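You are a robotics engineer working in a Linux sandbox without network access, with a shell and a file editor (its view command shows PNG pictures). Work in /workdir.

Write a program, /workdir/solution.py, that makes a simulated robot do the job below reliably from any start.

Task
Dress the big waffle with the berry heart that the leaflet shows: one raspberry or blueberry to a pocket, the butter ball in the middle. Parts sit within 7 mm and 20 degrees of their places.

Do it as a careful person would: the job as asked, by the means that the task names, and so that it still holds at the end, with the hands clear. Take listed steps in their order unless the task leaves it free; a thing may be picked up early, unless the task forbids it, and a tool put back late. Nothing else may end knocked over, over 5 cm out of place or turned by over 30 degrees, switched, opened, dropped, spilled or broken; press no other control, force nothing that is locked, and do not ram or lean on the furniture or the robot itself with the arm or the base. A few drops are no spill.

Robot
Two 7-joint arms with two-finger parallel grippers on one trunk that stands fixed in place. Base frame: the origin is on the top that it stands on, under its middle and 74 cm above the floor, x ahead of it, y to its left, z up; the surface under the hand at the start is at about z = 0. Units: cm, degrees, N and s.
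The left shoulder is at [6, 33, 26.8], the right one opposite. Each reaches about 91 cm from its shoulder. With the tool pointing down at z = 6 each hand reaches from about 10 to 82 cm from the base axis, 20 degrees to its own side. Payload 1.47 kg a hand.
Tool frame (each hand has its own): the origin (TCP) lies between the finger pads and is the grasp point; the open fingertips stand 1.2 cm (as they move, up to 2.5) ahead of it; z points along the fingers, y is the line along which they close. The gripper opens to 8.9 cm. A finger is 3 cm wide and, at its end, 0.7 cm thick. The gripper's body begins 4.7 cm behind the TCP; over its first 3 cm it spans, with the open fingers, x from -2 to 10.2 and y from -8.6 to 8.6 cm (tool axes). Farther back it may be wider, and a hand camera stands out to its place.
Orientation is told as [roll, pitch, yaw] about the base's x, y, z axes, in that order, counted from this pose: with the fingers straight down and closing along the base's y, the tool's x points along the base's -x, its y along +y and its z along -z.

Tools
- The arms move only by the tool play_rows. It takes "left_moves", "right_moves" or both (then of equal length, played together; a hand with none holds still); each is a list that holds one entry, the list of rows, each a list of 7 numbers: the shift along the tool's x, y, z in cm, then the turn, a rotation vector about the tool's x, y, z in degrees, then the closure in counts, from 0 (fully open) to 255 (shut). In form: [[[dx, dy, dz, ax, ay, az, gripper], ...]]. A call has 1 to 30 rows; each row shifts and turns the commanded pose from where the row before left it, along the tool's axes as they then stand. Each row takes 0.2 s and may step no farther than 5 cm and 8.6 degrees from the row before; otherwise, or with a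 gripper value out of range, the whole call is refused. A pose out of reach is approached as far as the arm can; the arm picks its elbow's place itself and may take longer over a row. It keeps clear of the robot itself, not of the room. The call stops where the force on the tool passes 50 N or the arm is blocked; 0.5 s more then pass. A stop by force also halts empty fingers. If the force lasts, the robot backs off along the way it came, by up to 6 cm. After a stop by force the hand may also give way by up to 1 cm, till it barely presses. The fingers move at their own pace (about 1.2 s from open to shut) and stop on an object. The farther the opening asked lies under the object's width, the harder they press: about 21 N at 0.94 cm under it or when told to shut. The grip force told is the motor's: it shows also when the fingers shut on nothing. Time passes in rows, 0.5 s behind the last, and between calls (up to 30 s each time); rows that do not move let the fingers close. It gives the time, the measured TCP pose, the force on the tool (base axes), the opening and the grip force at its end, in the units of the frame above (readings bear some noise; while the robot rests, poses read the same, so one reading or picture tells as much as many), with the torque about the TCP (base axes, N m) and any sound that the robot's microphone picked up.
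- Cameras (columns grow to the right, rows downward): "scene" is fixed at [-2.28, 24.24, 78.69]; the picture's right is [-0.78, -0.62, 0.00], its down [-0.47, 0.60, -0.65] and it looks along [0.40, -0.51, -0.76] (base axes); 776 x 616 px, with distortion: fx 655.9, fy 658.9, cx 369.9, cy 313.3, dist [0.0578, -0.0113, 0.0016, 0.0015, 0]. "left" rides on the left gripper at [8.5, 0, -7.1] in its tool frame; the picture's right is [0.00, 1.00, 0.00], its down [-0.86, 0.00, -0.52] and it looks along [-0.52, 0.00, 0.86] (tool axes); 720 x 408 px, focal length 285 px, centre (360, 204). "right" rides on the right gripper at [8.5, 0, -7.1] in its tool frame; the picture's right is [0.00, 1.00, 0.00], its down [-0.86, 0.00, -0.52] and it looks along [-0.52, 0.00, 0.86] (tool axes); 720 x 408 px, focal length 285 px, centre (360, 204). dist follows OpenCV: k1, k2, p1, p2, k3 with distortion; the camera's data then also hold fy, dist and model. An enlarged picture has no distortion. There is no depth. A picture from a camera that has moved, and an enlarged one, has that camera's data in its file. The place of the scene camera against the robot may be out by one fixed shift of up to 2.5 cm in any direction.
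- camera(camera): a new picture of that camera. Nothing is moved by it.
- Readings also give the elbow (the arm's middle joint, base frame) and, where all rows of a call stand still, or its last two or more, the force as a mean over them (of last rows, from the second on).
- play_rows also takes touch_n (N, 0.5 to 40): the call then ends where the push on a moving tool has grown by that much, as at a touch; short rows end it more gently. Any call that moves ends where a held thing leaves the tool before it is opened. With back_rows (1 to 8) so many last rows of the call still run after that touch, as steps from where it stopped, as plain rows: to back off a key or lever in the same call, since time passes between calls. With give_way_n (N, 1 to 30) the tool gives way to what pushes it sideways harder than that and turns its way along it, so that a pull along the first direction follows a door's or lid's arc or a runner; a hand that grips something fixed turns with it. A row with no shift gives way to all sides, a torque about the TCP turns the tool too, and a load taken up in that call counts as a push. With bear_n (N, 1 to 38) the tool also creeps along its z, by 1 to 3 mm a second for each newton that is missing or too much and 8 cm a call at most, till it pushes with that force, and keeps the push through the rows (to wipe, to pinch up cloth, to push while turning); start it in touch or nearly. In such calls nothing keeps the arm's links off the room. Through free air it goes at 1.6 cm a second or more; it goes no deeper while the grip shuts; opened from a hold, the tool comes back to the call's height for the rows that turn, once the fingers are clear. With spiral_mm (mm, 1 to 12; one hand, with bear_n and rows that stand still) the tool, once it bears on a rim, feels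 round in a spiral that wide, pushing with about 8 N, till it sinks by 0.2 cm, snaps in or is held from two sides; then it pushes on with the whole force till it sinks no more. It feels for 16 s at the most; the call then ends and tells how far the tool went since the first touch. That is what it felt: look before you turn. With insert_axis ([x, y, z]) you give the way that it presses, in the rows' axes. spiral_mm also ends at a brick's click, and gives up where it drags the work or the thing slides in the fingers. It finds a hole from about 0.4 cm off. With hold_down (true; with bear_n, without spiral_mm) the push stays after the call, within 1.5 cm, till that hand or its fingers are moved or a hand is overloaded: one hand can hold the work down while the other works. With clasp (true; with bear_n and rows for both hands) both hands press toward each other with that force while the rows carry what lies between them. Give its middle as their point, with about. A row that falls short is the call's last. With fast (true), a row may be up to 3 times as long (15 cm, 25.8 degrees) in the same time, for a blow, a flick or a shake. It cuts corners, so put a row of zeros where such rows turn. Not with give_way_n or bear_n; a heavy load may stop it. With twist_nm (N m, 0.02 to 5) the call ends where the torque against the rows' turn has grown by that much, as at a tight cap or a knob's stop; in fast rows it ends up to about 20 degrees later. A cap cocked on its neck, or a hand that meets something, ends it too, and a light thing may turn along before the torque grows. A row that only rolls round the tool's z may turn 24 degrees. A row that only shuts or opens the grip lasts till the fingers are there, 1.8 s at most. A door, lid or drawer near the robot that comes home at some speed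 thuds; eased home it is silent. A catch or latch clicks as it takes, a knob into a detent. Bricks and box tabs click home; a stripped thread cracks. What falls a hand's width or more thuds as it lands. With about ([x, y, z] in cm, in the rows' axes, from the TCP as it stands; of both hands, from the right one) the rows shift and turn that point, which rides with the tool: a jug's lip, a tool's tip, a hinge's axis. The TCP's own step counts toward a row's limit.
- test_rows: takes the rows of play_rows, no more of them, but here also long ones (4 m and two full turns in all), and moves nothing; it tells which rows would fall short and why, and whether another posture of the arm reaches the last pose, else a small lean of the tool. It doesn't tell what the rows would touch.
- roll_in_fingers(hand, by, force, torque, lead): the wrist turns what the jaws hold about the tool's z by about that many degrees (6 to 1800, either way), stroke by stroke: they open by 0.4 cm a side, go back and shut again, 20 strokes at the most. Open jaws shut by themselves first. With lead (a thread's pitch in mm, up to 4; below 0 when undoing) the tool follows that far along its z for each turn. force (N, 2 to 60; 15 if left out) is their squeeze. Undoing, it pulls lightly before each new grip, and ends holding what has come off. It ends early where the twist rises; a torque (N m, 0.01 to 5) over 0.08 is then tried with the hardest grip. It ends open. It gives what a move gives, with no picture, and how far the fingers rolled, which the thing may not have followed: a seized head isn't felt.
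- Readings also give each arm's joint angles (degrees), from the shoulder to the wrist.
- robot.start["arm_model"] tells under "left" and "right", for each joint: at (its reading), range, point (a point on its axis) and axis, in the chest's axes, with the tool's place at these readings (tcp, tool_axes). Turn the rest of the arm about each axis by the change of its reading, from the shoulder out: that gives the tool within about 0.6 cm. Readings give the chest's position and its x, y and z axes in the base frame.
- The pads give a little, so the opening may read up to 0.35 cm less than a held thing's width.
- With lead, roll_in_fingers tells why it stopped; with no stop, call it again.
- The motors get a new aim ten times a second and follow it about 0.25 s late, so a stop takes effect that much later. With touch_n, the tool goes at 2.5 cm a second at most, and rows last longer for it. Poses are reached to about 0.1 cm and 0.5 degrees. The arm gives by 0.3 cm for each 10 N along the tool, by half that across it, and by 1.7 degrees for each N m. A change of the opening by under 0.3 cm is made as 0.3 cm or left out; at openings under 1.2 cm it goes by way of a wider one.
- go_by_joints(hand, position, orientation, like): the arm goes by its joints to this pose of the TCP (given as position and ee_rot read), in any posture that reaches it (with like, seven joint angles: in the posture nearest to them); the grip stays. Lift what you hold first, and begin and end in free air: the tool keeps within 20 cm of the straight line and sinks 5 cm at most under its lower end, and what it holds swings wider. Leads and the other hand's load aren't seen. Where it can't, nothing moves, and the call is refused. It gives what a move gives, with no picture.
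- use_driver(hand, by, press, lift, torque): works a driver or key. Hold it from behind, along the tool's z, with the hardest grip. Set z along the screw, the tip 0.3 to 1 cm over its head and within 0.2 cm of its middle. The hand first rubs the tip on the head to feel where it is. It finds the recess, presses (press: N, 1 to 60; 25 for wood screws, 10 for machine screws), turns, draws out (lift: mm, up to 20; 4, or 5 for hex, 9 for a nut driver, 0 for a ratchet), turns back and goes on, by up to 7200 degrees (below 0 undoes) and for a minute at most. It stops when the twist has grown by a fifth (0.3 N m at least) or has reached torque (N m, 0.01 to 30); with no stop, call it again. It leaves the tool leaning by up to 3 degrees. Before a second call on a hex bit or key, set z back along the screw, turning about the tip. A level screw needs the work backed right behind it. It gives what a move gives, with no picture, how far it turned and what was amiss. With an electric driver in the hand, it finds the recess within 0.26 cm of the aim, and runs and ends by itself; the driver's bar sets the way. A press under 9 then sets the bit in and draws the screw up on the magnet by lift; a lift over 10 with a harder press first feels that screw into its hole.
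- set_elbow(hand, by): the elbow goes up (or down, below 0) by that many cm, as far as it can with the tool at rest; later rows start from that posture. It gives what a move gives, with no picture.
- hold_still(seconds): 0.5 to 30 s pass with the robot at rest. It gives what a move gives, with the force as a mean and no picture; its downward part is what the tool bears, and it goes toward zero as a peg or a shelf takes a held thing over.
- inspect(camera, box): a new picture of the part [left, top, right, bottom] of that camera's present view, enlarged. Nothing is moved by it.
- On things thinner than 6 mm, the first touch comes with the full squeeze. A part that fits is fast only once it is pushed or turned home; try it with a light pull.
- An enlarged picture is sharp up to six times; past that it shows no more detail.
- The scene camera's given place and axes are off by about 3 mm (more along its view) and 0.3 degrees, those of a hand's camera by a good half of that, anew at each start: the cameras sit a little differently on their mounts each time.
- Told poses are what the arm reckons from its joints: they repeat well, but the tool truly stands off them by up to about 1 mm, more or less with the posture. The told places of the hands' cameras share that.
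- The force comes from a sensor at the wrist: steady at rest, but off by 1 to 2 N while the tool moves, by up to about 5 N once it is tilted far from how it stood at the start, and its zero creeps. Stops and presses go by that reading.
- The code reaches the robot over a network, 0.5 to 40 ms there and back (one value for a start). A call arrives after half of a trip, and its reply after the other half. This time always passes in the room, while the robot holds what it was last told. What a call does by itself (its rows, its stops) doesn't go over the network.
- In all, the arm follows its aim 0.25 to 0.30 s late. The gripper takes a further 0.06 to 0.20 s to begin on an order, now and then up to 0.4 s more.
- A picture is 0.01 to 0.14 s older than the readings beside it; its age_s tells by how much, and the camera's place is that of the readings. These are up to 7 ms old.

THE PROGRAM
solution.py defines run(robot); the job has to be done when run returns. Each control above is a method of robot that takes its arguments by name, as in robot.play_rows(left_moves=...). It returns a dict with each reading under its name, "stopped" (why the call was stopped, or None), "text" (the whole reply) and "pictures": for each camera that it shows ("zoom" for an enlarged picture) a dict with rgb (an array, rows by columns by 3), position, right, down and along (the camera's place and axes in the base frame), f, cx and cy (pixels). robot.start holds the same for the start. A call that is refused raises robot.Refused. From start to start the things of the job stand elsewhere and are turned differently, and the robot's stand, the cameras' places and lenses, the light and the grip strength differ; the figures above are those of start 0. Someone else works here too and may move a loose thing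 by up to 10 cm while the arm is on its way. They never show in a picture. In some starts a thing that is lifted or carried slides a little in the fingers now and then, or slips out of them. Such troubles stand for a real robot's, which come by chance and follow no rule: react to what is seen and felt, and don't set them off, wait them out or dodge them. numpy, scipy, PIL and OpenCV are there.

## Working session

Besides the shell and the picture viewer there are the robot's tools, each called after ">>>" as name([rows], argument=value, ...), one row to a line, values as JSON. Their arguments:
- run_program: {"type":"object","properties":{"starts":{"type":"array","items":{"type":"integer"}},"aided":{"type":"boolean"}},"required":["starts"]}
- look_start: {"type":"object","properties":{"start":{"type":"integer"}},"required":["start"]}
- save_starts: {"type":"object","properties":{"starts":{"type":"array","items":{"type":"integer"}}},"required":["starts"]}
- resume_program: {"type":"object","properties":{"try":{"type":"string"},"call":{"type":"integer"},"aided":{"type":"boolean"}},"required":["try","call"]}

Start 0 reads:
clock: 0.0
left_position: [38.94, -4.23, 30.33]
left_ee_rot: [0.0, 0.0, 0.0]
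left_force: [0.0, 0.0, 0.0]
left_wrist_torque: [0.0, 0.0, 0.0]
left_opening: 8.88
left_grip_force: 0.0
left_joint angles: [44.2, 3.5, 4.5, 100.4, -0.3, 76.1, -131.2]
left_elbow: [10.71, 27.8, 55.7]
right_position: [40.52, -49.66, 32.34]
right_ee_rot: [0.0, 0.0, 0.0]
right_force: [0.0, 0.0, 0.0]
right_wrist_torque: [0.0, 0.0, 0.0]
right_opening: 8.88
right_grip_force: 0.1
right_joint angles: [-67.9, -23.5, 34.4, 119.8, 13.2, 80.2, 141.9]
right_elbow: [5.91, -24.79, 55.39]
chest position: [0.01, -0.02, 26.79]
chest axes: [[1.0, 0.0, 0.0], [0.0, 1.0, 0.0], [0.0, 0.0, 1.0]]
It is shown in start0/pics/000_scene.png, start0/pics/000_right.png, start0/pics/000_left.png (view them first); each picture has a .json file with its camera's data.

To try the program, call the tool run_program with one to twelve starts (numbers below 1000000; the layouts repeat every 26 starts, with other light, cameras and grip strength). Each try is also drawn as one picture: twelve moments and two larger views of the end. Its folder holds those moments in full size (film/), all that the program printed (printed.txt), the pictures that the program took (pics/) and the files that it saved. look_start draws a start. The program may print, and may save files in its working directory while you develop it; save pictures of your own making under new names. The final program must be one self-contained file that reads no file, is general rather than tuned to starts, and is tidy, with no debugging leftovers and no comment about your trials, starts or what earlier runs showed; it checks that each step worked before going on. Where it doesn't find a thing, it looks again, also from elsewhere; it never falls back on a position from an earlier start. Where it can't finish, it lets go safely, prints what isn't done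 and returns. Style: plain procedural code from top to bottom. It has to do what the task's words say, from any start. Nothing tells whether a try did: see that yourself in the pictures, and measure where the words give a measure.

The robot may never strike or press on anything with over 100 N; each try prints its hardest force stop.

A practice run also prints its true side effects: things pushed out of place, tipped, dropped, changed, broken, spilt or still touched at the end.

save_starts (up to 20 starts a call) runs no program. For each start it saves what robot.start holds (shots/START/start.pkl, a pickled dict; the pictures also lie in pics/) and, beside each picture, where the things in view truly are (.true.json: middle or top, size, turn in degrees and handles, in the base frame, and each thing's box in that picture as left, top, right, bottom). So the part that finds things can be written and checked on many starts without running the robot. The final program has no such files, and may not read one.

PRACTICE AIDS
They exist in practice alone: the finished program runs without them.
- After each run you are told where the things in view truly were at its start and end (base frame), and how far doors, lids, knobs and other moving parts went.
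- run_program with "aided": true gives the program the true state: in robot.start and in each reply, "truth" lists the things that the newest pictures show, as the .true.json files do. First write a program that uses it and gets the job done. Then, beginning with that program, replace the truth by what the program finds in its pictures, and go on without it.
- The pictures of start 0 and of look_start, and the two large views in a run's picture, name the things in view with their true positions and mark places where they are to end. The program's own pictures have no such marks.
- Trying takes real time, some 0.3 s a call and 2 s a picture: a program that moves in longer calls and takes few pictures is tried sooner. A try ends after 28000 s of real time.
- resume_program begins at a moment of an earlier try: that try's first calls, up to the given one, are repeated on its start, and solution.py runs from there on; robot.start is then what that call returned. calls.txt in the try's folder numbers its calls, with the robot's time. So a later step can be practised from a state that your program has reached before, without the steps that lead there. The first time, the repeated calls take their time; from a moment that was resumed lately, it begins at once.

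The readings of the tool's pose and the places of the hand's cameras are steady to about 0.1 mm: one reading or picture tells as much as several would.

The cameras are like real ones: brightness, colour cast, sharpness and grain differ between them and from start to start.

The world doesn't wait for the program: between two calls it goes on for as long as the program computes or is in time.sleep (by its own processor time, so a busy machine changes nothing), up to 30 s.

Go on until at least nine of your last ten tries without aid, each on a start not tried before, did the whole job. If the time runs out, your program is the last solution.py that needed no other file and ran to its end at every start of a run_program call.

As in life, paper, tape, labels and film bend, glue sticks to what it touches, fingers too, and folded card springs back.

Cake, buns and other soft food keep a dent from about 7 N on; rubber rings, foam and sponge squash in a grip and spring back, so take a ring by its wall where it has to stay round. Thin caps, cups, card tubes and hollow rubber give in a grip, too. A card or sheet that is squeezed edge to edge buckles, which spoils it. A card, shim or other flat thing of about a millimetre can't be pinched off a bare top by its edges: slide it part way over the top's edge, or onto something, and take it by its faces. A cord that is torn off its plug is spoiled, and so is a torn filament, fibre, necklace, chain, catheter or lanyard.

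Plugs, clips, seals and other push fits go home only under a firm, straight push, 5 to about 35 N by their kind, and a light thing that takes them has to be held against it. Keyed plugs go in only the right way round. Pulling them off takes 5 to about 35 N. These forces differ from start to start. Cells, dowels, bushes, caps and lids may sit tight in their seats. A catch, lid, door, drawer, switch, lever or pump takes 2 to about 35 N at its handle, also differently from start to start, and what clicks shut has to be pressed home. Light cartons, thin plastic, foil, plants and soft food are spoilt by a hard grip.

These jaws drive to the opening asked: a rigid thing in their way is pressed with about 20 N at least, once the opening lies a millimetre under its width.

```bash
cd /workdir; ls -laR . | head -50; for f in start0/pics/*.json; do echo $f; cat $f; echo; done; nproc; python3 -V
```

```text
.:
total 16
drwxr-xr-x  4 agent agent 4096 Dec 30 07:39 .
drwxr-xr-x 22 root  root  4096 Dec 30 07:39 ..
drwxr-xr-x  2 agent agent 4096 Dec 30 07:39 pics
drwxr-xr-x  3 agent agent 4096 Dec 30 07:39 start0

./pics:
total 8
drwxr-xr-x 2 agent agent 4096 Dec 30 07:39 .
drwxr-xr-x 4 agent agent 4096 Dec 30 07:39 ..

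./start0:
total 12
drwxr-xr-x 3 agent agent 4096 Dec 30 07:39 .
drwxr-xr-x 4 agent agent 4096 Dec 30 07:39 ..
drwxr-xr-x 2 agent agent 4096 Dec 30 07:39 pics

./start0/pics:
total 1516
drwxr-xr-x 2 agent agent   4096 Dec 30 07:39 .
drwxr-xr-x 3 agent agent   4096 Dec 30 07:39 ..
-rw-r--r-- 1 agent agent    191 Jan  1  1970 000_left.json
-rw-r--r-- 1 agent agent 419625 Jan  1  1970 000_left.png
-rw-r--r-- 1 agent agent    190 Jan  1  1970 000_right.json
-rw-r--r-- 1 agent agent 387975 Jan  1  1970 000_right.png
-rw-r--r-- 1 agent agent    274 Jan  1  1970 000_scene.json
-rw-r--r-- 1 agent agent 719421 Jan  1  1970 000_scene.png
start0/pics/000_left.json
{"position": [30.44, -4.2, 37.46], "right": [0.0008, 1.0, 0.0007], "down": [0.8558, -0.0011, 0.5174], "along": [0.5174, 0.0002, -0.8558], "f": 285.2, "cx": 360.0, "cy": 204.0, "age_s": 0.036}
start0/pics/000_right.json
{"position": [31.97, -49.52, 39.48], "right": [0.0014, 1.0, 0.0009], "down": [0.856, -0.0016, 0.5169], "along": [0.5169, 0.0001, -0.856], "f": 285.2, "cx": 360.0, "cy": 204.0, "age_s": 0.03}
start0/pics/000_scene.json
{"position": [-2.28, 24.24, 78.69], "right": [-0.7832, -0.6218, 0.0], "down": [-0.4743, 0.5974, -0.6467], "along": [0.4021, -0.5065, -0.7627], "f": 655.9, "cx": 369.9, "cy": 313.3, "fy": 658.9, "dist": [0.0578, -0.0113, 0.0016, 0.0015, 0], "model": "radial", "age_s": 0.036}
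2
Python 3.13.15
```

View /workdir/start0/pics/000_scene.png

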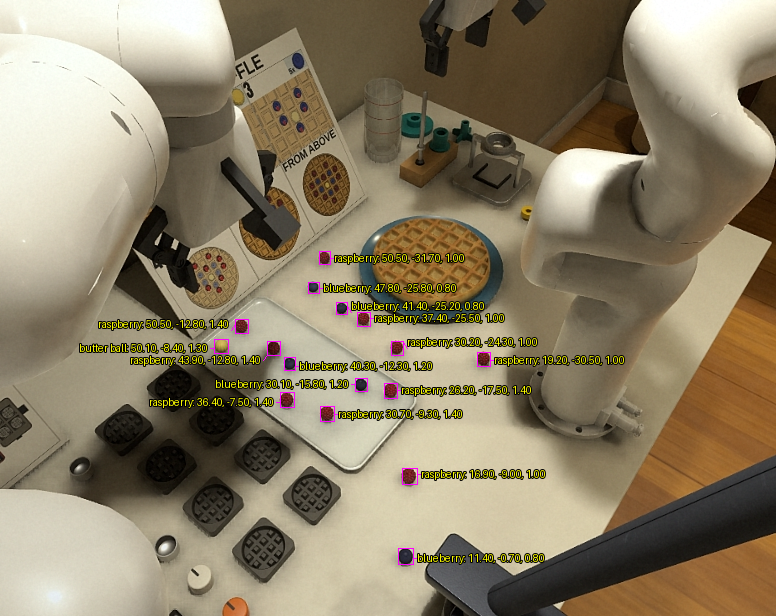

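View /workdir/start0/pics/000_right.png

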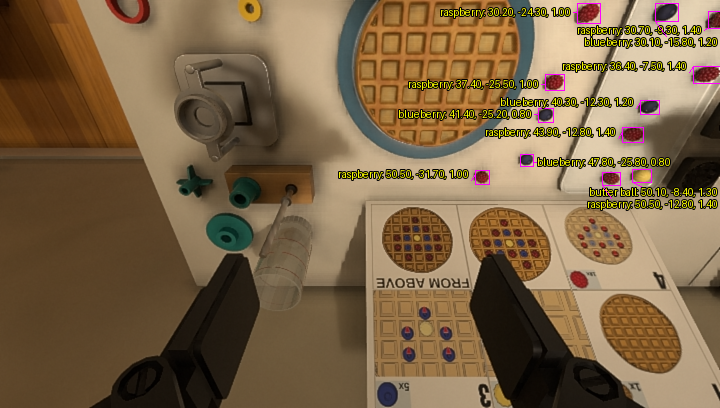

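View /workdir/start0/pics/000_left.png

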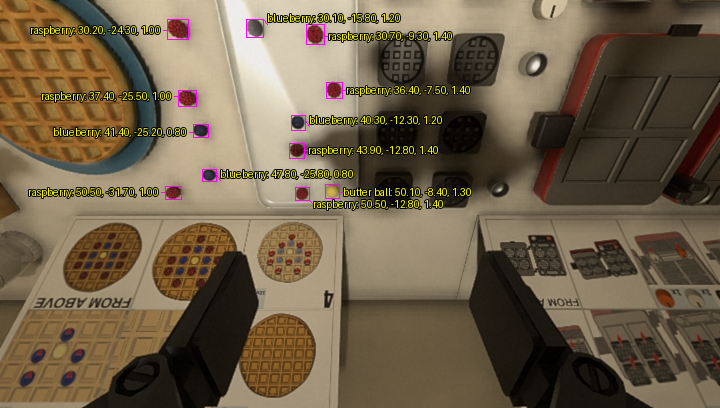

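>>> save_starts(starts=[0,1,2,3,4,5,6,7,8,9,10,11,12])

```text
shots/0: start.pkl, pics/000_scene.true.json, pics/000_right.true.json, pics/000_left.true.json
shots/1: start.pkl, pics/000_scene.true.json, pics/000_right.true.json, pics/000_left.true.json
shots/2: start.pkl, pics/000_scene.true.json, pics/000_right.true.json, pics/000_left.true.json
shots/3: start.pkl, pics/000_scene.true.json, pics/000_right.true.json, pics/000_left.true.json
shots/4: start.pkl, pics/000_scene.true.json, pics/000_right.true.json, pics/000_left.true.json
shots/5: start.pkl, pics/000_scene.true.json, pics/000_right.true.json, pics/000_left.true.json
shots/6: start.pkl, pics/000_scene.true.json, pics/000_right.true.json, pics/000_left.true.json
shots/7: start.pkl, pics/000_scene.true.json, pics/000_right.true.json, pics/000_left.true.json
shots/8: start.pkl, pics/000_scene.true.json, pics/000_right.true.json, pics/000_left.true.json
shots/9: start.pkl, pics/000_scene.true.json, pics/000_right.true.json, pics/000_left.true.json
shots/10: start.pkl, pics/000_scene.true.json, pics/000_right.true.json, pics/000_left.true.json
shots/11: start.pkl, pics/000_scene.true.json, pics/000_right.true.json, pics/000_left.true.json
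shots/12: start.pkl, pics/000_scene.true.json, pics/000_right.true.json, pics/000_left.true.json
```

>>> look_start(start=1)

```text
clock: 0.0
left_position: [46.21, -2.91, 35.44]
left_ee_rot: [0.0, 0.0, 0.0]
left_force: [0.0, 0.0, 0.0]
left_wrist_torque: [0.0, 0.0, 0.0]
left_opening: 8.89
left_grip_force: 0.0
left_joint angles: [37.7, 13.0, 4.9, 80.1, -1.1, 86.9, -137.5]
left_elbow: [15.0, 25.51, 54.21]
right_position: [44.18, -47.05, 29.67]
right_ee_rot: [0.0, 0.0, 0.1]
right_force: [0.0, 0.0, 0.0]
right_wrist_torque: [0.0, 0.0, 0.0]
right_opening: 8.89
right_grip_force: 0.1
right_joint angles: [-70.3, -20.0, 43.1, 119.8, 14.0, 75.5, 147.4]
right_elbow: [7.2, -25.7, 55.59]
chest position: [-0.02, 0.01, 26.8]
chest axes: [[1.0, 0.0, 0.0], [0.0, 1.0, 0.0], [0.0, 0.0, 1.0]]
pictures: runs/002_start1/pics/000_scene.png, runs/002_start1/pics/000_right.png, runs/002_start1/pics/000_left.png
```

```bash
cd /workdir; ls -R shots/0 runs; cat shots/0/pics/000_scene.true.json; echo; cat shots/0/pics/000_right.true.json; python3 -c "
import pickle
d=pickle.load(open('shots/0/start.pkl','rb'))
for k,v in d.items():
    if k=='pictures':
        for c,p in v.items(): print(c,{a:(b if a!='rgb' else b.shape) for a,b in p.items()})
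    else: print(k,repr(v))
"
```

```text
runs:
002_start1

runs/002_start1:
pics

runs/002_start1/pics:
000_left.json
000_left.png
000_right.json
000_right.png
000_scene.json
000_scene.png

shots/0:
pics
start.pkl

shots/0/pics:
000_left.json
000_left.png
000_left.true.json
000_right.json
000_right.png
000_right.true.json
000_scene.json
000_scene.png
000_scene.true.json
{"time_s": 0.0, "things": [{"name": "raspberry", "centre": [30.7, -9.3, 1.4], "size": [1.9, 1.8, 2.0], "yaw": -169.0, "tilt": 0, "foot_top_z": [0.4, 2.4], "box": [320, 406, 334, 421]}, {"name": "raspberry", "centre": [36.4, -7.5, 1.4], "size": [1.9, 1.8, 2.0], "yaw": 130.0, "tilt": 0, "foot_top_z": [0.4, 2.4], "box": [280, 392, 294, 407]}, {"name": "raspberry", "centre": [43.9, -12.8, 1.4], "size": [1.9, 1.8, 2.0], "yaw": -148.0, "tilt": 0, "foot_top_z": [0.4, 2.4], "box": [267, 341, 280, 355]}, {"name": "blueberry", "centre": [47.8, -25.8, 0.8], "size": [1.7, 1.6, 1.5], "yaw": 51.0, "tilt": 0, "foot_top_z": [0.0, 1.5], "box": [308, 282, 319, 293]}, {"name": "raspberry", "centre": [19.2, -30.5, 1.0], "size": [1.9, 1.8, 2.0], "yaw": 38.0, "tilt": 0, "foot_top_z": [0.0, 2.0], "box": [477, 352, 490, 366]}, {"name": "blueberry", "centre": [11.4, -0.7, 0.8], "size": [1.7, 1.6, 1.5], "yaw": 92.0, "tilt": 0, "foot_top_z": [0.0, 1.5], "box": [398, 548, 413, 564]}, {"name": "raspberry", "centre": [37.4, -25.5, 1.0], "size": [1.9, 1.8, 2.0], "yaw": 162.0, "tilt": 0, "foot_top_z": [0.0, 2.0], "box": [357, 312, 370, 326]}, {"name": "raspberry", "centre": [50.5, -31.7, 1.0], "size": [1.9, 1.8, 2.0], "yaw": 103.0, "tilt": 0, "foot_top_z": [0.0, 2.0], "box": [319, 251, 330, 264]}, {"name": "blueberry", "centre": [30.1, -15.8, 1.2], "size": [1.7, 1.6, 1.5], "yaw": 19.0, "tilt": 0, "foot_top_z": [0.4, 1.9], "box": [355,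 378, 367, 391]}, {"name": "butter ball", "centre": [50.1, -8.4, 1.3], "size": [1.9, 1.8, 1.8], "yaw": 136.0, "tilt": 0, "foot_top_z": [0.4, 2.2], "box": [214, 339, 228, 353]}, {"name": "blueberry", "centre": [41.4, -25.2, 0.8], "size": [1.7, 1.6, 1.5], "yaw": 12.0, "tilt": 0, "foot_top_z": [0.0, 1.5], "box": [336, 302, 347, 314]}, {"name": "raspberry", "centre": [26.2, -17.5, 1.4], "size": [1.9, 1.8, 2.0], "yaw": 85.0, "tilt": 0, "foot_top_z": [0.4, 2.4], "box": [384, 383, 397, 398]}, {"name": "raspberry", "centre": [16.9, -9.0, 1.0], "size": [1.9, 1.8, 2.0], "yaw": 85.0, "tilt": 0, "foot_top_z": [0.0, 2.0], "box": [402, 468, 417, 484]}, {"name": "blueberry", "centre": [40.3, -12.3, 1.2], "size": [1.7, 1.6, 1.5], "yaw": -44.0, "tilt": 0, "foot_top_z": [0.4, 1.9], "box": [284, 357, 295, 370]}, {"name": "raspberry", "centre": [30.2, -24.3, 1.0], "size": [1.9, 1.8, 2.0], "yaw": 12.0, "tilt": 0, "foot_top_z": [0.0, 2.0], "box": [391, 341, 403, 355]}, {"name": "raspberry", "centre": [50.5, -12.8, 1.4], "size": [1.9, 1.8, 2.0], "yaw": -162.0, "tilt": 0, "foot_top_z": [0.4, 2.4], "box": [235, 319, 248, 333]}]}
{"time_s": 0.0, "things": [{"name": "raspberry", "centre": [30.7, -9.3, 1.4], "size": [1.9, 1.8, 2.0], "yaw": -169.0, "tilt": 0, "foot_top_z": [0.4, 2.4], "box": [708, 11, 720, 28]}, {"name": "raspberry", "centre": [36.4, -7.5, 1.4], "size": [1.9, 1.8, 2.0], "yaw": 130.0, "tilt": 0, "foot_top_z": [0.4, 2.4], "box": [693, 66, 720, 83]}, {"name": "raspberry", "centre": [43.9, -12.8, 1.4], "size": [1.9, 1.8, 2.0], "yaw": -148.0, "tilt": 0, "foot_top_z": [0.4, 2.4], "box": [622, 127, 643, 142]}, {"name": "blueberry", "centre": [47.8, -25.8, 0.8], "size": [1.7, 1.6, 1.5], "yaw": 51.0, "tilt": 0, "foot_top_z": [0.0, 1.5], "box": [520, 154, 533, 166]}, {"name": "raspberry", "centre":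 [19.2, -30.5, 1.0], "size": [1.9, 1.8, 2.0], "yaw": 38.0, "tilt": 0, "foot_top_z": [0.0, 2.0]}, {"name": "blueberry", "centre": [11.4, -0.7, 0.8], "size": [1.7, 1.6, 1.5], "yaw": 92.0, "tilt": 0, "foot_top_z": [0.0, 1.5]}, {"name": "raspberry", "centre": [37.4, -25.5, 1.0], "size": [1.9, 1.8, 2.0], "yaw": 162.0, "tilt": 0, "foot_top_z": [0.0, 2.0], "box": [545, 74, 564, 90]}, {"name": "raspberry", "centre": [50.5, -31.7, 1.0], "size": [1.9, 1.8, 2.0], "yaw": 103.0, "tilt": 0, "foot_top_z": [0.0, 2.0], "box": [475, 170, 489, 184]}, {"name": "blueberry", "centre": [30.1, -15.8, 1.2], "size": [1.7, 1.6, 1.5], "yaw": 19.0, "tilt": 0, "foot_top_z": [0.4, 1.9], "box": [655, 3, 678, 21]}, {"name": "butter ball", "centre": [50.1, -8.4, 1.3], "size": [1.9, 1.8, 1.8], "yaw": 136.0, "tilt": 0, "foot_top_z": [0.4, 2.2], "box": [632, 169, 651, 182]}, {"name": "blueberry", "centre": [41.4, -25.2, 0.8], "size": [1.7, 1.6, 1.5], "yaw": 12.0, "tilt": 0, "foot_top_z": [0.0, 1.5], "box": [538, 108, 553, 122]}, {"name": "raspberry", "centre": [26.2, -17.5, 1.4], "size": [1.9, 1.8, 2.0], "yaw": 85.0, "tilt": 0, "foot_top_z": [0.4, 2.4]}, {"name": "raspberry", "centre": [16.9, -9.0, 1.0], "size": [1.9, 1.8, 2.0], "yaw": 85.0, "tilt": 0, "foot_top_z": [0.0, 2.0]}, {"name": "blueberry", "centre": [40.3, -12.3, 1.2], "size": [1.7, 1.6, 1.5], "yaw": -44.0, "tilt": 0, "foot_top_z": [0.4, 1.9], "box": [640, 100, 659, 114]}, {"name": "raspberry", "centre": [30.2, -24.3, 1.0], "size": [1.9, 1.8, 2.0], "yaw": 12.0, "tilt": 0, "foot_top_z": [0.0, 2.0], "box": [577, 3, 600, 23]}, {"name": "raspberry", "centre": [50.5, -12.8, 1.4], "size": [1.9, 1.8, 2.0], "yaw": -162.0, "tilt": 0, "foot_top_z": [0.4, 2.4], "box": [602, 172, 620, 185]}]}stopped None
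text 'clock: 0.0\nleft_position: [38.94, -4.23, 30.33]\nleft_ee_rot: [0.0, 0.0, 0.0]\nleft_force: [0.0, 0.0, 0.0]\nleft_wrist_torque: [0.0, 0.0, 0.0]\nleft_opening: 8.88\nleft_grip_force: 0.0\nleft_joint angles: [44.2, 3.5, 4.5, 100.4, -0.3, 76.1, -131.2]\nleft_elbow: [10.71, 27.8, 55.7]\nright_position: [40.52, -49.66, 32.34]\nright_ee_rot: [0.0, 0.0, 0.0]\nright_force: [0.0, 0.0, 0.0]\nright_wrist_torque: [0.0, 0.0, 0.0]\nright_opening: 8.88\nright_grip_force: 0.1\nright_joint angles: [-67.9, -23.5, 34.4, 119.8, 13.2, 80.2, 141.9]\nright_elbow: [5.91, -24.79, 55.39]\nchest position: [0.01, -0.02, 26.79]\nchest axes: [[1.0, 0.0, 0.0], [0.0, 1.0, 0.0], [0.0, 0.0, 1.0]]'
clock 0.0
left_position [38.94, -4.23, 30.33]
left_ee_rot [0.0, 0.0, 0.0]
left_force [0.0, 0.0, 0.0]
left_wrist_torque [0.0, 0.0, 0.0]
left_opening 8.88
left_grip_force 0.0
left_joint angles [44.2, 3.5, 4.5, 100.4, -0.3, 76.1, -131.2]
left_elbow [10.71, 27.8, 55.7]
right_position [40.52, -49.66, 32.34]
right_ee_rot [0.0, 0.0, 0.0]
right_force [0.0, 0.0, 0.0]
right_wrist_torque [0.0, 0.0, 0.0]
right_opening 8.88
right_grip_force 0.1
right_joint angles [-67.9, -23.5, 34.4, 119.8, 13.2, 80.2, 141.9]
right_elbow [5.91, -24.79, 55.39]
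chest position [0.01, -0.02, 26.79]
chest axes [[1.0, 0.0, 0.0], [0.0, 1.0, 0.0], [0.0, 0.0, 1.0]]
scene {'position': array([-2.28, 24.24, 78.69]), 'right': array([-0.7832, -0.6218,  0.    ]), 'down': array([-0.4743,  0.5974, -0.6467]), 'along': array([ 0.4021, -0.5065, -0.7627]), 'f': 655.9, 'cx': 369.9, 'cy': 313.3, 'fy': 658.9, 'dist': array([ 0.0578, -0.0113,  0.0016,  0.0015,  0.    ]), 'model': 'radial', 'age_s': 0.036, 'rgb': (616, 776, 3)}
right {'position': array([ 31.97, -49.52,  39.48]), 'right': array([1.4e-03, 1.0e+00, 9.0e-04]), 'down': array([ 0.856 , -0.0016,  0.5169]), 'along': array([ 5.169e-01,  1.000e-04, -8.560e-01]), 'f': 285.2, 'cx': 360.0, 'cy': 204.0, 'age_s': 0.03, 'rgb': (408, 720, 3)}
left {'position': array([30.44, -4.2 , 37.46]), 'right': array([8.e-04, 1.e+00, 7.e-04]), 'down': array([ 0.8558, -0.0011,  0.5174]), 'along': array([ 5.174e-01,  2.000e-04, -8.558e-01]), 'f': 285.2, 'cx': 360.0, 'cy': 204.0, 'age_s': 0.036, 'rgb': (408, 720, 3)}
arm_model {'left': {'at': [44.18, 3.49, 4.49, 100.43, -0.3, 76.08, -131.22], 'range': [[-175.0, 175.0], [-116.0, 118.0], [-175.0, 175.0], [-3.0, 181.0], [-175.0, 175.0], [-95.0, 178.0], [-175.0, 175.0]], 'point': [[6.0, 33.0, 0.0], [6.0, 33.0, 0.0], [7.28, 31.76, 29.25], [10.74, 27.82, 28.93], [33.92, 1.46, 28.22], [33.92, 1.46, 28.22], [38.94, -4.25, 18.52]], 'axis': [[0.0, 0.0, -1.0], [0.6969, 0.7172, 0.0], [-0.0436, 0.0424, -0.9982], [0.7508, 0.6605, -0.0048], [-0.6403, 0.7296, 0.2404], [0.7517, 0.6596, 0.0003], [-0.0003, 0.0, 1.0]], 'slides': [False, False, False, False, False, False, False], 'tcp': [38.94, -4.25, 3.54], 'tool_axes': [[-1.0, -0.0008, -0.0003], [-0.0008, 1.0, 0.0], [0.0003, 0.0, -1.0]]}, 'right': {'at': [-67.87, -23.45, 34.38, 119.78, 13.19, 80.19, 141.94], 'range': [[-175.0, 175.0],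 [-116.0, 118.0], [-175.0, 175.0], [-3.0, 181.0], [-175.0, 175.0], [-95.0, 178.0], [-175.0, 175.0]], 'point': [[6.0, -33.0, 0.0], [6.0, -33.0, 0.0], [1.61, -22.2, 26.88], [5.85, -24.76, 28.61], [34.53, -44.96, 30.2], [34.53, -44.96, 30.2], [40.52, -49.64, 20.5]], 'axis': [[0.0, 0.0, 1.0], [0.9263, 0.3767, 0.0], [-0.1499, 0.3687, 0.9174], [0.5694, 0.7908, -0.2247], [0.776, -0.6072, -0.1706], [0.6163, 0.7875, 0.0001], [0.0, 0.0002, -1.0]], 'slides': [False, False, False, False, False, False, False], 'tcp': [40.52, -49.64, 5.52], 'tool_axes': [[-1.0, -0.0002, 0.0], [-0.0002, 1.0, 0.0002], [0.0, 0.0002, -1.0]]}}
```

View /workdir/runs/002_start1/pics/000_scene.png

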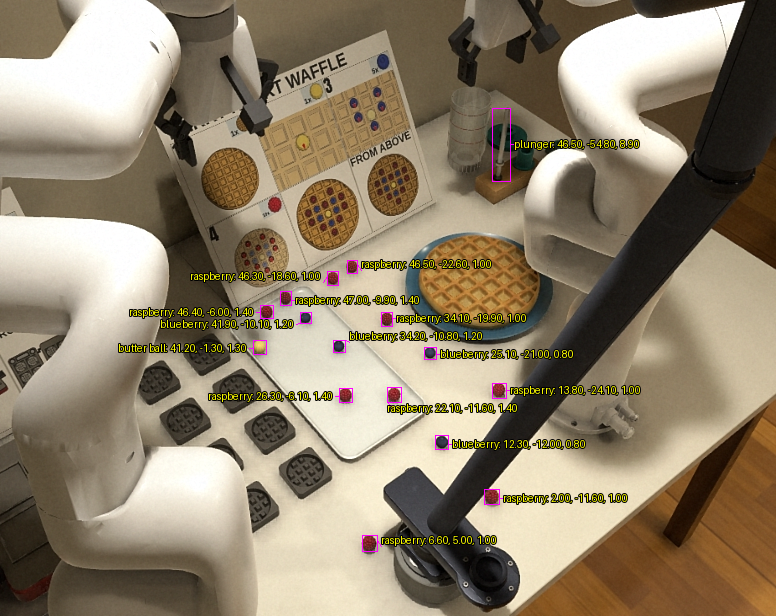

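View /workdir/runs/002_start1/pics/000_right.png

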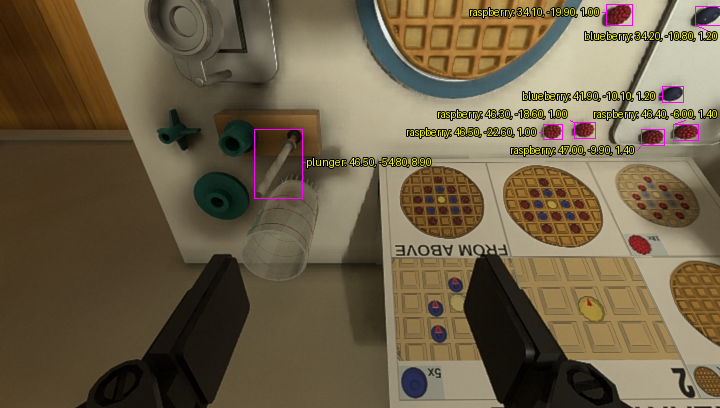

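>>> save_starts(starts=[13,14,15,16,17,18,19,20,21,22,23,24,25])

```text
shots/13: start.pkl, pics/000_scene.true.json, pics/000_right.true.json, pics/000_left.true.json
shots/14: start.pkl, pics/000_scene.true.json, pics/000_right.true.json, pics/000_left.true.json
shots/15: start.pkl, pics/000_scene.true.json, pics/000_right.true.json, pics/000_left.true.json
shots/16: start.pkl, pics/000_scene.true.json, pics/000_right.true.json, pics/000_left.true.json
shots/17: start.pkl, pics/000_scene.true.json, pics/000_right.true.json, pics/000_left.true.json
shots/18: start.pkl, pics/000_scene.true.json, pics/000_right.true.json, pics/000_left.true.json
shots/19: start.pkl, pics/000_scene.true.json, pics/000_right.true.json, pics/000_left.true.json
shots/20: start.pkl, pics/000_scene.true.json, pics/000_right.true.json, pics/000_left.true.json
shots/21: start.pkl, pics/000_scene.true.json, pics/000_right.true.json, pics/000_left.true.json
shots/22: start.pkl, pics/000_scene.true.json, pics/000_right.true.json, pics/000_left.true.json
shots/23: start.pkl, pics/000_scene.true.json, pics/000_right.true.json, pics/000_left.true.json
shots/24: start.pkl, pics/000_scene.true.json, pics/000_right.true.json, pics/000_left.true.json
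shots/25: start.pkl, pics/000_scene.true.json, pics/000_right.true.json, pics/000_left.true.json
```

```bash
cd /workdir; mkdir -p v; cat > mont.py <<'E'
import cv2,sys,numpy as np
def mont(files,out,cols,scale=1.0):
    ims=[cv2.imread(f) if isinstance(f,str) else f for f in files]
    h=max(i.shape[0] for i in ims); w=max(i.shape[1] for i in ims)
    rows=(len(ims)+cols-1)//cols
    M=np.zeros((rows*h,cols*w,3),np.uint8)
    for k,i in enumerate(ims):
        M[k//cols*h:k//cols*h+i.shape[0],k%cols*w:k%cols*w+i.shape[1]]=i
    if scale!=1: M=cv2.resize(M,None,fx=scale,fy=scale,interpolation=cv2.INTER_AREA)
    cv2.imwrite(out,M)
if __name__=='__main__':
    mont(sys.argv[4:],sys.argv[1],int(sys.argv[2]),float(sys.argv[3]))
E
python3 mont.py v/s1.png 3 0.8 shots/{2,3,4,5,6,7}/pics/000_scene.png
python3 mont.py v/s2.png 4 0.6 shots/{8,9,10,11,12,13,14,15,16,17,18,19}/pics/000_scene.png
python3 - <<'E'
import json,collections
for s in range(26):
    th={}
    for c in ['scene','left','right']:
        for t in json.load(open(f'shots/{s}/pics/000_{c}.true.json'))['things']:
            th[(t['name'],tuple(t['centre']))]=t
    print(s,dict(collections.Counter(k[0] for k in th)))
    print('    ',' '.join(f"{k[0][:2]}({k[1][0]:.0f},{k[1][1]:.0f},{k[1][2]})" for k in sorted(th)))
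E
```

```text
0 {'raspberry': 10, 'blueberry': 5, 'butter ball': 1}
     bl(11,-1,0.8) bl(30,-16,1.2) bl(40,-12,1.2) bl(41,-25,0.8) bl(48,-26,0.8) bu(50,-8,1.3) ra(17,-9,1.0) ra(19,-30,1.0) ra(26,-18,1.4) ra(30,-24,1.0) ra(31,-9,1.4) ra(36,-8,1.4) ra(37,-26,1.0) ra(44,-13,1.4) ra(50,-32,1.0) ra(50,-13,1.4)
1 {'raspberry': 10, 'blueberry': 4, 'butter ball': 1, 'plunger': 1}
     bl(12,-12,0.8) bl(25,-21,0.8) bl(34,-11,1.2) bl(42,-10,1.2) bu(41,-1,1.3) pl(46,-55,8.9) ra(2,-12,1.0) ra(7,5,1.0) ra(14,-24,1.0) ra(22,-12,1.4) ra(26,-6,1.4) ra(34,-20,1.0) ra(46,-19,1.0) ra(46,-6,1.4) ra(46,-23,1.0) ra(47,-10,1.4)
2 {'raspberry': 10, 'blueberry': 5, 'butter ball': 1}
     bl(8,-11,0.8) bl(30,-3,1.2) bl(40,1,1.2) bl(44,-5,1.2) bl(50,1,1.2) bu(52,-8,1.3) ra(10,-4,1.0) ra(15,-13,1.0) ra(18,-23,1.0) ra(20,-14,1.0) ra(27,-6,1.4) ra(34,-4,1.4) ra(35,-14,1.0) ra(40,-6,1.4) ra(47,-16,1.0) ra(51,-23,1.0)
3 {'raspberry': 10, 'blueberry': 5, 'butter ball': 1}
     bl(10,-1,0.8) bl(15,-22,0.8) bl(19,-1,0.8) bl(37,-16,0.8) bl(38,-6,1.2) bu(15,-13,0.9) ra(4,-16,1.0) ra(7,-8,1.0) ra(30,-13,1.0) ra(33,-6,1.4) ra(43,-17,1.0) ra(43,-13,1.0) ra(44,2,1.4) ra(48,-11,1.0) ra(49,-5,1.4) ra(51,-1,1.4)
4 {'raspberry': 10, 'blueberry': 4, 'butter ball': 1, 'plunger': 1}
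     bl(20,-38,0.8) bl(40,-25,0.8) bl(47,-18,1.2) bl(48,-6,1.2) bu(46,-13,1.3) pl(52,-60,8.9) ra(14,-13,1.0) ra(21,-33,1.0) ra(24,-24,1.0) ra(33,-24,1.0) ra(39,-11,1.4) ra(39,-15,1.4) ra(44,-6,1.4) ra(46,-25,1.0) ra(51,-27,1.0) ra(51,-15,1.4)
5 {'raspberry': 10, 'blueberry': 5, 'butter ball': 1}
     bl(12,-18,0.8) bl(27,-23,0.8) bl(46,-15,1.2) bl(48,-26,0.8) bl(52,-24,0.8) bu(40,-22,0.9) ra(8,-16,1.0) ra(18,-18,1.0) ra(18,-28,1.0) ra(21,-10,1.0) ra(29,-7,1.4) ra(34,-22,1.0) ra(37,-26,1.0) ra(41,-9,1.4) ra(46,-9,1.4) ra(51,-16,1.4)
6 {'raspberry': 10, 'blueberry': 4, 'butter ball': 1, 'big waffle': 1}
     bi(31,-41,1.9) bl(10,-10,0.8) bl(16,-30,0.8) bl(40,-9,1.2) bl(43,-6,1.2) bu(23,-23,0.9) ra(14,-21,1.0) ra(24,-17,1.4) ra(28,-25,1.0) ra(30,-22,1.0) ra(30,-8,1.4) ra(32,-26,1.0) ra(46,-14,1.4) ra(46,-36,1.0) ra(47,-6,1.4) ra(51,-2,1.0)
7 {'raspberry': 10, 'blueberry': 5, 'plunger': 1}
     bl(21,-22,0.8) bl(23,-16,0.8) bl(24,-5,1.2) bl(29,3,1.2) bl(50,-7,1.2) pl(52,-50,8.9) ra(4,-21,1.0) ra(10,-8,1.0) ra(11,5,1.0) ra(14,-23,1.0) ra(15,4,1.0) ra(19,-27,1.0) ra(37,-14,1.0) ra(44,-14,1.0) ra(46,2,1.4) ra(51,3,1.4)
8 {'raspberry': 10, 'blueberry': 5, 'butter ball': 1}
     bl(11,-25,0.8) bl(12,-5,0.8) bl(27,-13,1.2) bl(35,-1,1.2) bl(44,-4,1.2) bu(44,-9,1.3) ra(3,-16,1.0) ra(12,-15,1.0) ra(17,-19,1.0) ra(19,-12,1.4) ra(19,-7,1.4) ra(23,-9,1.4) ra(28,-21,1.0) ra(34,-18,1.0) ra(38,-13,1.4) ra(46,-32,1.0)
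9 {'raspberry': 9, 'blueberry': 4, 'butter ball': 1, 'fruit dish': 1, 'plunger': 1}
     bl(11,-11,0.8) bl(37,-5,1.2) bl(41,-17,0.8) bl(45,-2,1.2) bu(46,-19,0.9) fr(33,-7,0.6) pl(46,-55,8.9) ra(8,-20,1.0) ra(22,-18,1.0) ra(24,-10,1.4) ra(32,-21,1.0) ra(32,-7,1.4) ra(33,-13,1.4) ra(36,-21,1.0) ra(42,-10,1.4) ra(47,-6,1.4)
10 {'raspberry': 10, 'blueberry': 5, 'butter ball': 1}
     bl(21,-12,0.8) bl(30,-26,0.8) bl(35,-25,0.8) bl(40,-12,1.2) bl(50,-27,0.8) bu(41,-6,1.3) ra(10,-24,1.0) ra(20,-31,1.0) ra(24,-8,1.4) ra(25,-23,1.0) ra(29,-6,1.4) ra(35,-12,1.4) ra(36,-6,1.4) ra(42,-26,1.0) ra(48,-14,1.4) ra(50,-31,1.0)
11 {'raspberry': 9, 'blueberry': 5, 'butter ball': 1, 'fruit dish': 1}
     bl(15,-31,0.8) bl(27,-2,1.2) bl(29,-18,0.8) bl(37,-21,0.8) bl(45,-3,1.2) bu(40,-13,1.3) fr(33,-7,0.6) ra(9,-20,1.0) ra(13,-3,1.0) ra(15,-24,1.0) ra(20,-3,1.4) ra(26,-6,1.4) ra(39,-6,1.4) ra(40,-3,1.4) ra(41,-19,1.0) ra(46,-26,1.0)
12 {'raspberry': 10, 'blueberry': 5, 'butter ball': 1}
     bl(21,-35,0.8) bl(37,-16,1.2) bl(44,-6,1.2) bl(45,-18,1.2) bl(51,-18,1.2) bu(50,-24,0.9) ra(10,-23,1.0) ra(10,-18,1.0) ra(11,-5,1.0) ra(15,-19,1.0) ra(23,-20,1.0) ra(31,-26,1.0) ra(32,-22,1.0) ra(41,-12,1.4) ra(42,-27,1.0) ra(48,-11,1.4)
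13 {'raspberry': 10, 'blueberry': 4, 'butter ball': 1, 'plunger': 1}
     bl(25,-1,1.2) bl(36,-18,0.8) bl(38,-4,1.2) bl(46,-8,1.2) bu(46,-3,1.3) pl(46,-55,8.9) ra(7,-20,1.0) ra(12,-22,1.0) ra(12,6,1.0) ra(13,1,1.0) ra(23,-9,1.4) ra(32,-22,1.0) ra(39,-22,1.0) ra(39,-9,1.4) ra(42,-5,1.4) ra(44,-19,1.0)
14 {'raspberry': 10, 'blueberry': 5, 'butter ball': 1}
     bl(6,-18,0.8) bl(26,-27,0.8) bl(31,-23,0.8) bl(47,-11,1.2) bl(49,-23,0.8) bu(32,-16,1.3) ra(12,-3,1.0) ra(15,-31,1.0) ra(18,-24,1.0) ra(20,-14,1.0) ra(29,-16,1.4) ra(34,-7,1.4) ra(38,-27,1.0) ra(50,-7,1.4) ra(50,-17,1.4) ra(52,-11,1.4)
15 {'raspberry': 10, 'blueberry': 5, 'butter ball': 1}
     bl(27,-12,1.2) bl(47,-27,0.8) bl(48,-7,1.2) bl(50,-23,0.8) bl(51,-12,1.2) bu(13,-15,0.9) ra(17,-36,1.0) ra(19,-1,1.0) ra(20,-31,1.0) ra(31,-13,1.4) ra(34,-21,1.0) ra(34,-8,1.4) ra(36,-26,1.0) ra(38,-12,1.4) ra(41,-25,1.0) ra(52,-17,1.4)
16 {'raspberry': 10, 'blueberry': 5, 'butter ball': 1}
     bl(25,12,1.2) bl(26,8,1.2) bl(47,6,1.2) bl(47,-5,0.8) bl(51,2,1.2) bu(52,-3,0.9) ra(11,1,1.0) ra(14,-11,1.0) ra(17,11,1.0) ra(30,-4,1.0) ra(37,-4,1.0) ra(42,-3,1.0) ra(42,9,1.4) ra(44,2,1.4) ra(50,-11,1.0) ra(50,8,1.4)
17 {'raspberry': 10, 'blueberry': 5, 'butter ball': 1}
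     bl(12,-10,0.8) bl(32,6,1.2) bl(40,-4,0.8) bl(45,9,1.2) bl(46,-6,0.8) bu(51,-4,0.9) ra(10,9,1.0) ra(14,8,1.0) ra(14,2,1.0) ra(19,-10,1.0) ra(25,4,1.4) ra(32,-6,1.0) ra(43,13,1.4) ra(46,3,1.4) ra(48,14,1.4) ra(51,9,1.4)
18 {'raspberry': 10, 'blueberry': 5, 'butter ball': 1}
     bl(10,19,0.8) bl(28,8,1.2) bl(30,11,1.2) bl(38,11,1.2) bl(39,-4,0.8) bu(46,12,1.3) ra(9,9,1.0) ra(16,-8,1.0) ra(17,-14,1.0) ra(19,9,1.0) ra(23,-4,1.0) ra(30,-6,1.0) ra(43,-5,1.0) ra(50,5,1.4) ra(50,-1,1.0) ra(50,-9,1.0)
19 {'raspberry': 10, 'blueberry': 5, 'butter ball': 1}
     bl(26,-20,0.8) bl(31,-16,1.2) bl(41,-15,1.2) bl(47,-27,0.8) bl(50,-33,0.8) bu(40,-21,0.9) ra(8,-21,1.0) ra(12,-24,1.0) ra(16,-14,1.0) ra(21,-18,1.0) ra(23,-25,1.0) ra(36,-23,1.0) ra(45,-21,1.0) ra(45,-10,1.4) ra(49,-16,1.4) ra(50,-10,1.4)
20 {'raspberry': 10, 'blueberry': 5, 'butter ball': 1}
     bl(14,-14,0.8) bl(22,-21,0.8) bl(37,-8,1.2) bl(39,-22,0.8) bl(49,-10,1.2) bu(50,-7,1.3) ra(18,-14,1.0) ra(26,-13,1.4) ra(28,-9,1.4) ra(31,-26,1.0) ra(35,-25,1.0) ra(35,-16,1.4) ra(42,-9,1.4) ra(44,-15,1.4) ra(51,-22,1.0) ra(52,-27,1.0)
21 {'raspberry': 10, 'blueberry': 5, 'butter ball': 1}
     bl(15,-6,0.8) bl(27,-24,0.8) bl(46,-14,1.2) bl(47,-7,1.2) bl(51,-36,0.8) bu(41,-16,1.3) ra(7,-21,1.0) ra(12,-20,1.0) ra(16,-12,1.0) ra(18,-37,1.0) ra(20,-28,1.0) ra(21,-13,1.0) ra(34,-12,1.4) ra(36,-25,1.0) ra(51,-17,1.4) ra(52,-25,1.0)
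22 {'raspberry': 10, 'blueberry': 5, 'butter ball': 1}
     bl(30,-23,0.8) bl(41,-26,0.8) bl(48,-18,1.2) bl(50,-35,0.8) bl(51,-9,1.2) bu(50,-30,0.9) ra(10,-21,1.0) ra(19,-27,1.0) ra(19,-22,1.0) ra(21,-34,1.0) ra(26,-18,1.4) ra(30,-7,1.4) ra(36,-16,1.4) ra(37,-23,1.0) ra(37,-6,1.4) ra(42,-12,1.4)
23 {'raspberry': 9, 'blueberry': 5, 'butter ball': 1, 'plunger': 1}
     bl(13,-10,0.8) bl(33,-10,1.2) bl(42,-12,1.2) bl(46,-21,0.8) bl(51,-20,0.8) bu(35,-21,0.9) pl(52,-55,8.9) ra(4,-10,1.0) ra(9,-16,1.0) ra(14,-27,1.0) ra(30,-20,1.0) ra(40,-18,1.0) ra(46,-3,1.4) ra(46,-12,1.4) ra(50,-7,1.4) ra(52,-13,1.4)
24 {'raspberry': 10, 'blueberry': 5, 'butter ball': 1}
     bl(17,-26,0.8) bl(18,-8,0.8) bl(18,-16,0.8) bl(35,-6,1.2) bl(40,-19,0.8) bu(46,-6,1.3) ra(15,-2,1.0) ra(15,-12,1.0) ra(29,-9,1.4) ra(36,-20,1.0) ra(45,-12,1.4) ra(46,-2,1.4) ra(48,-19,1.0) ra(50,-7,1.4) ra(52,-27,1.0) ra(52,-2,1.4)
25 {'raspberry': 10, 'blueberry': 5, 'butter ball': 1}
     bl(16,-8,0.8) bl(24,-13,0.8) bl(28,-2,1.2) bl(38,-14,0.8) bl(50,-25,0.8) bu(42,-15,0.9) ra(7,3,1.0) ra(10,-11,1.0) ra(10,-6,1.0) ra(20,-18,1.0) ra(25,-16,1.0) ra(31,-12,1.0) ra(40,-1,1.4) ra(44,2,1.4) ra(50,1,1.4) ra(50,-7,1.4)
```

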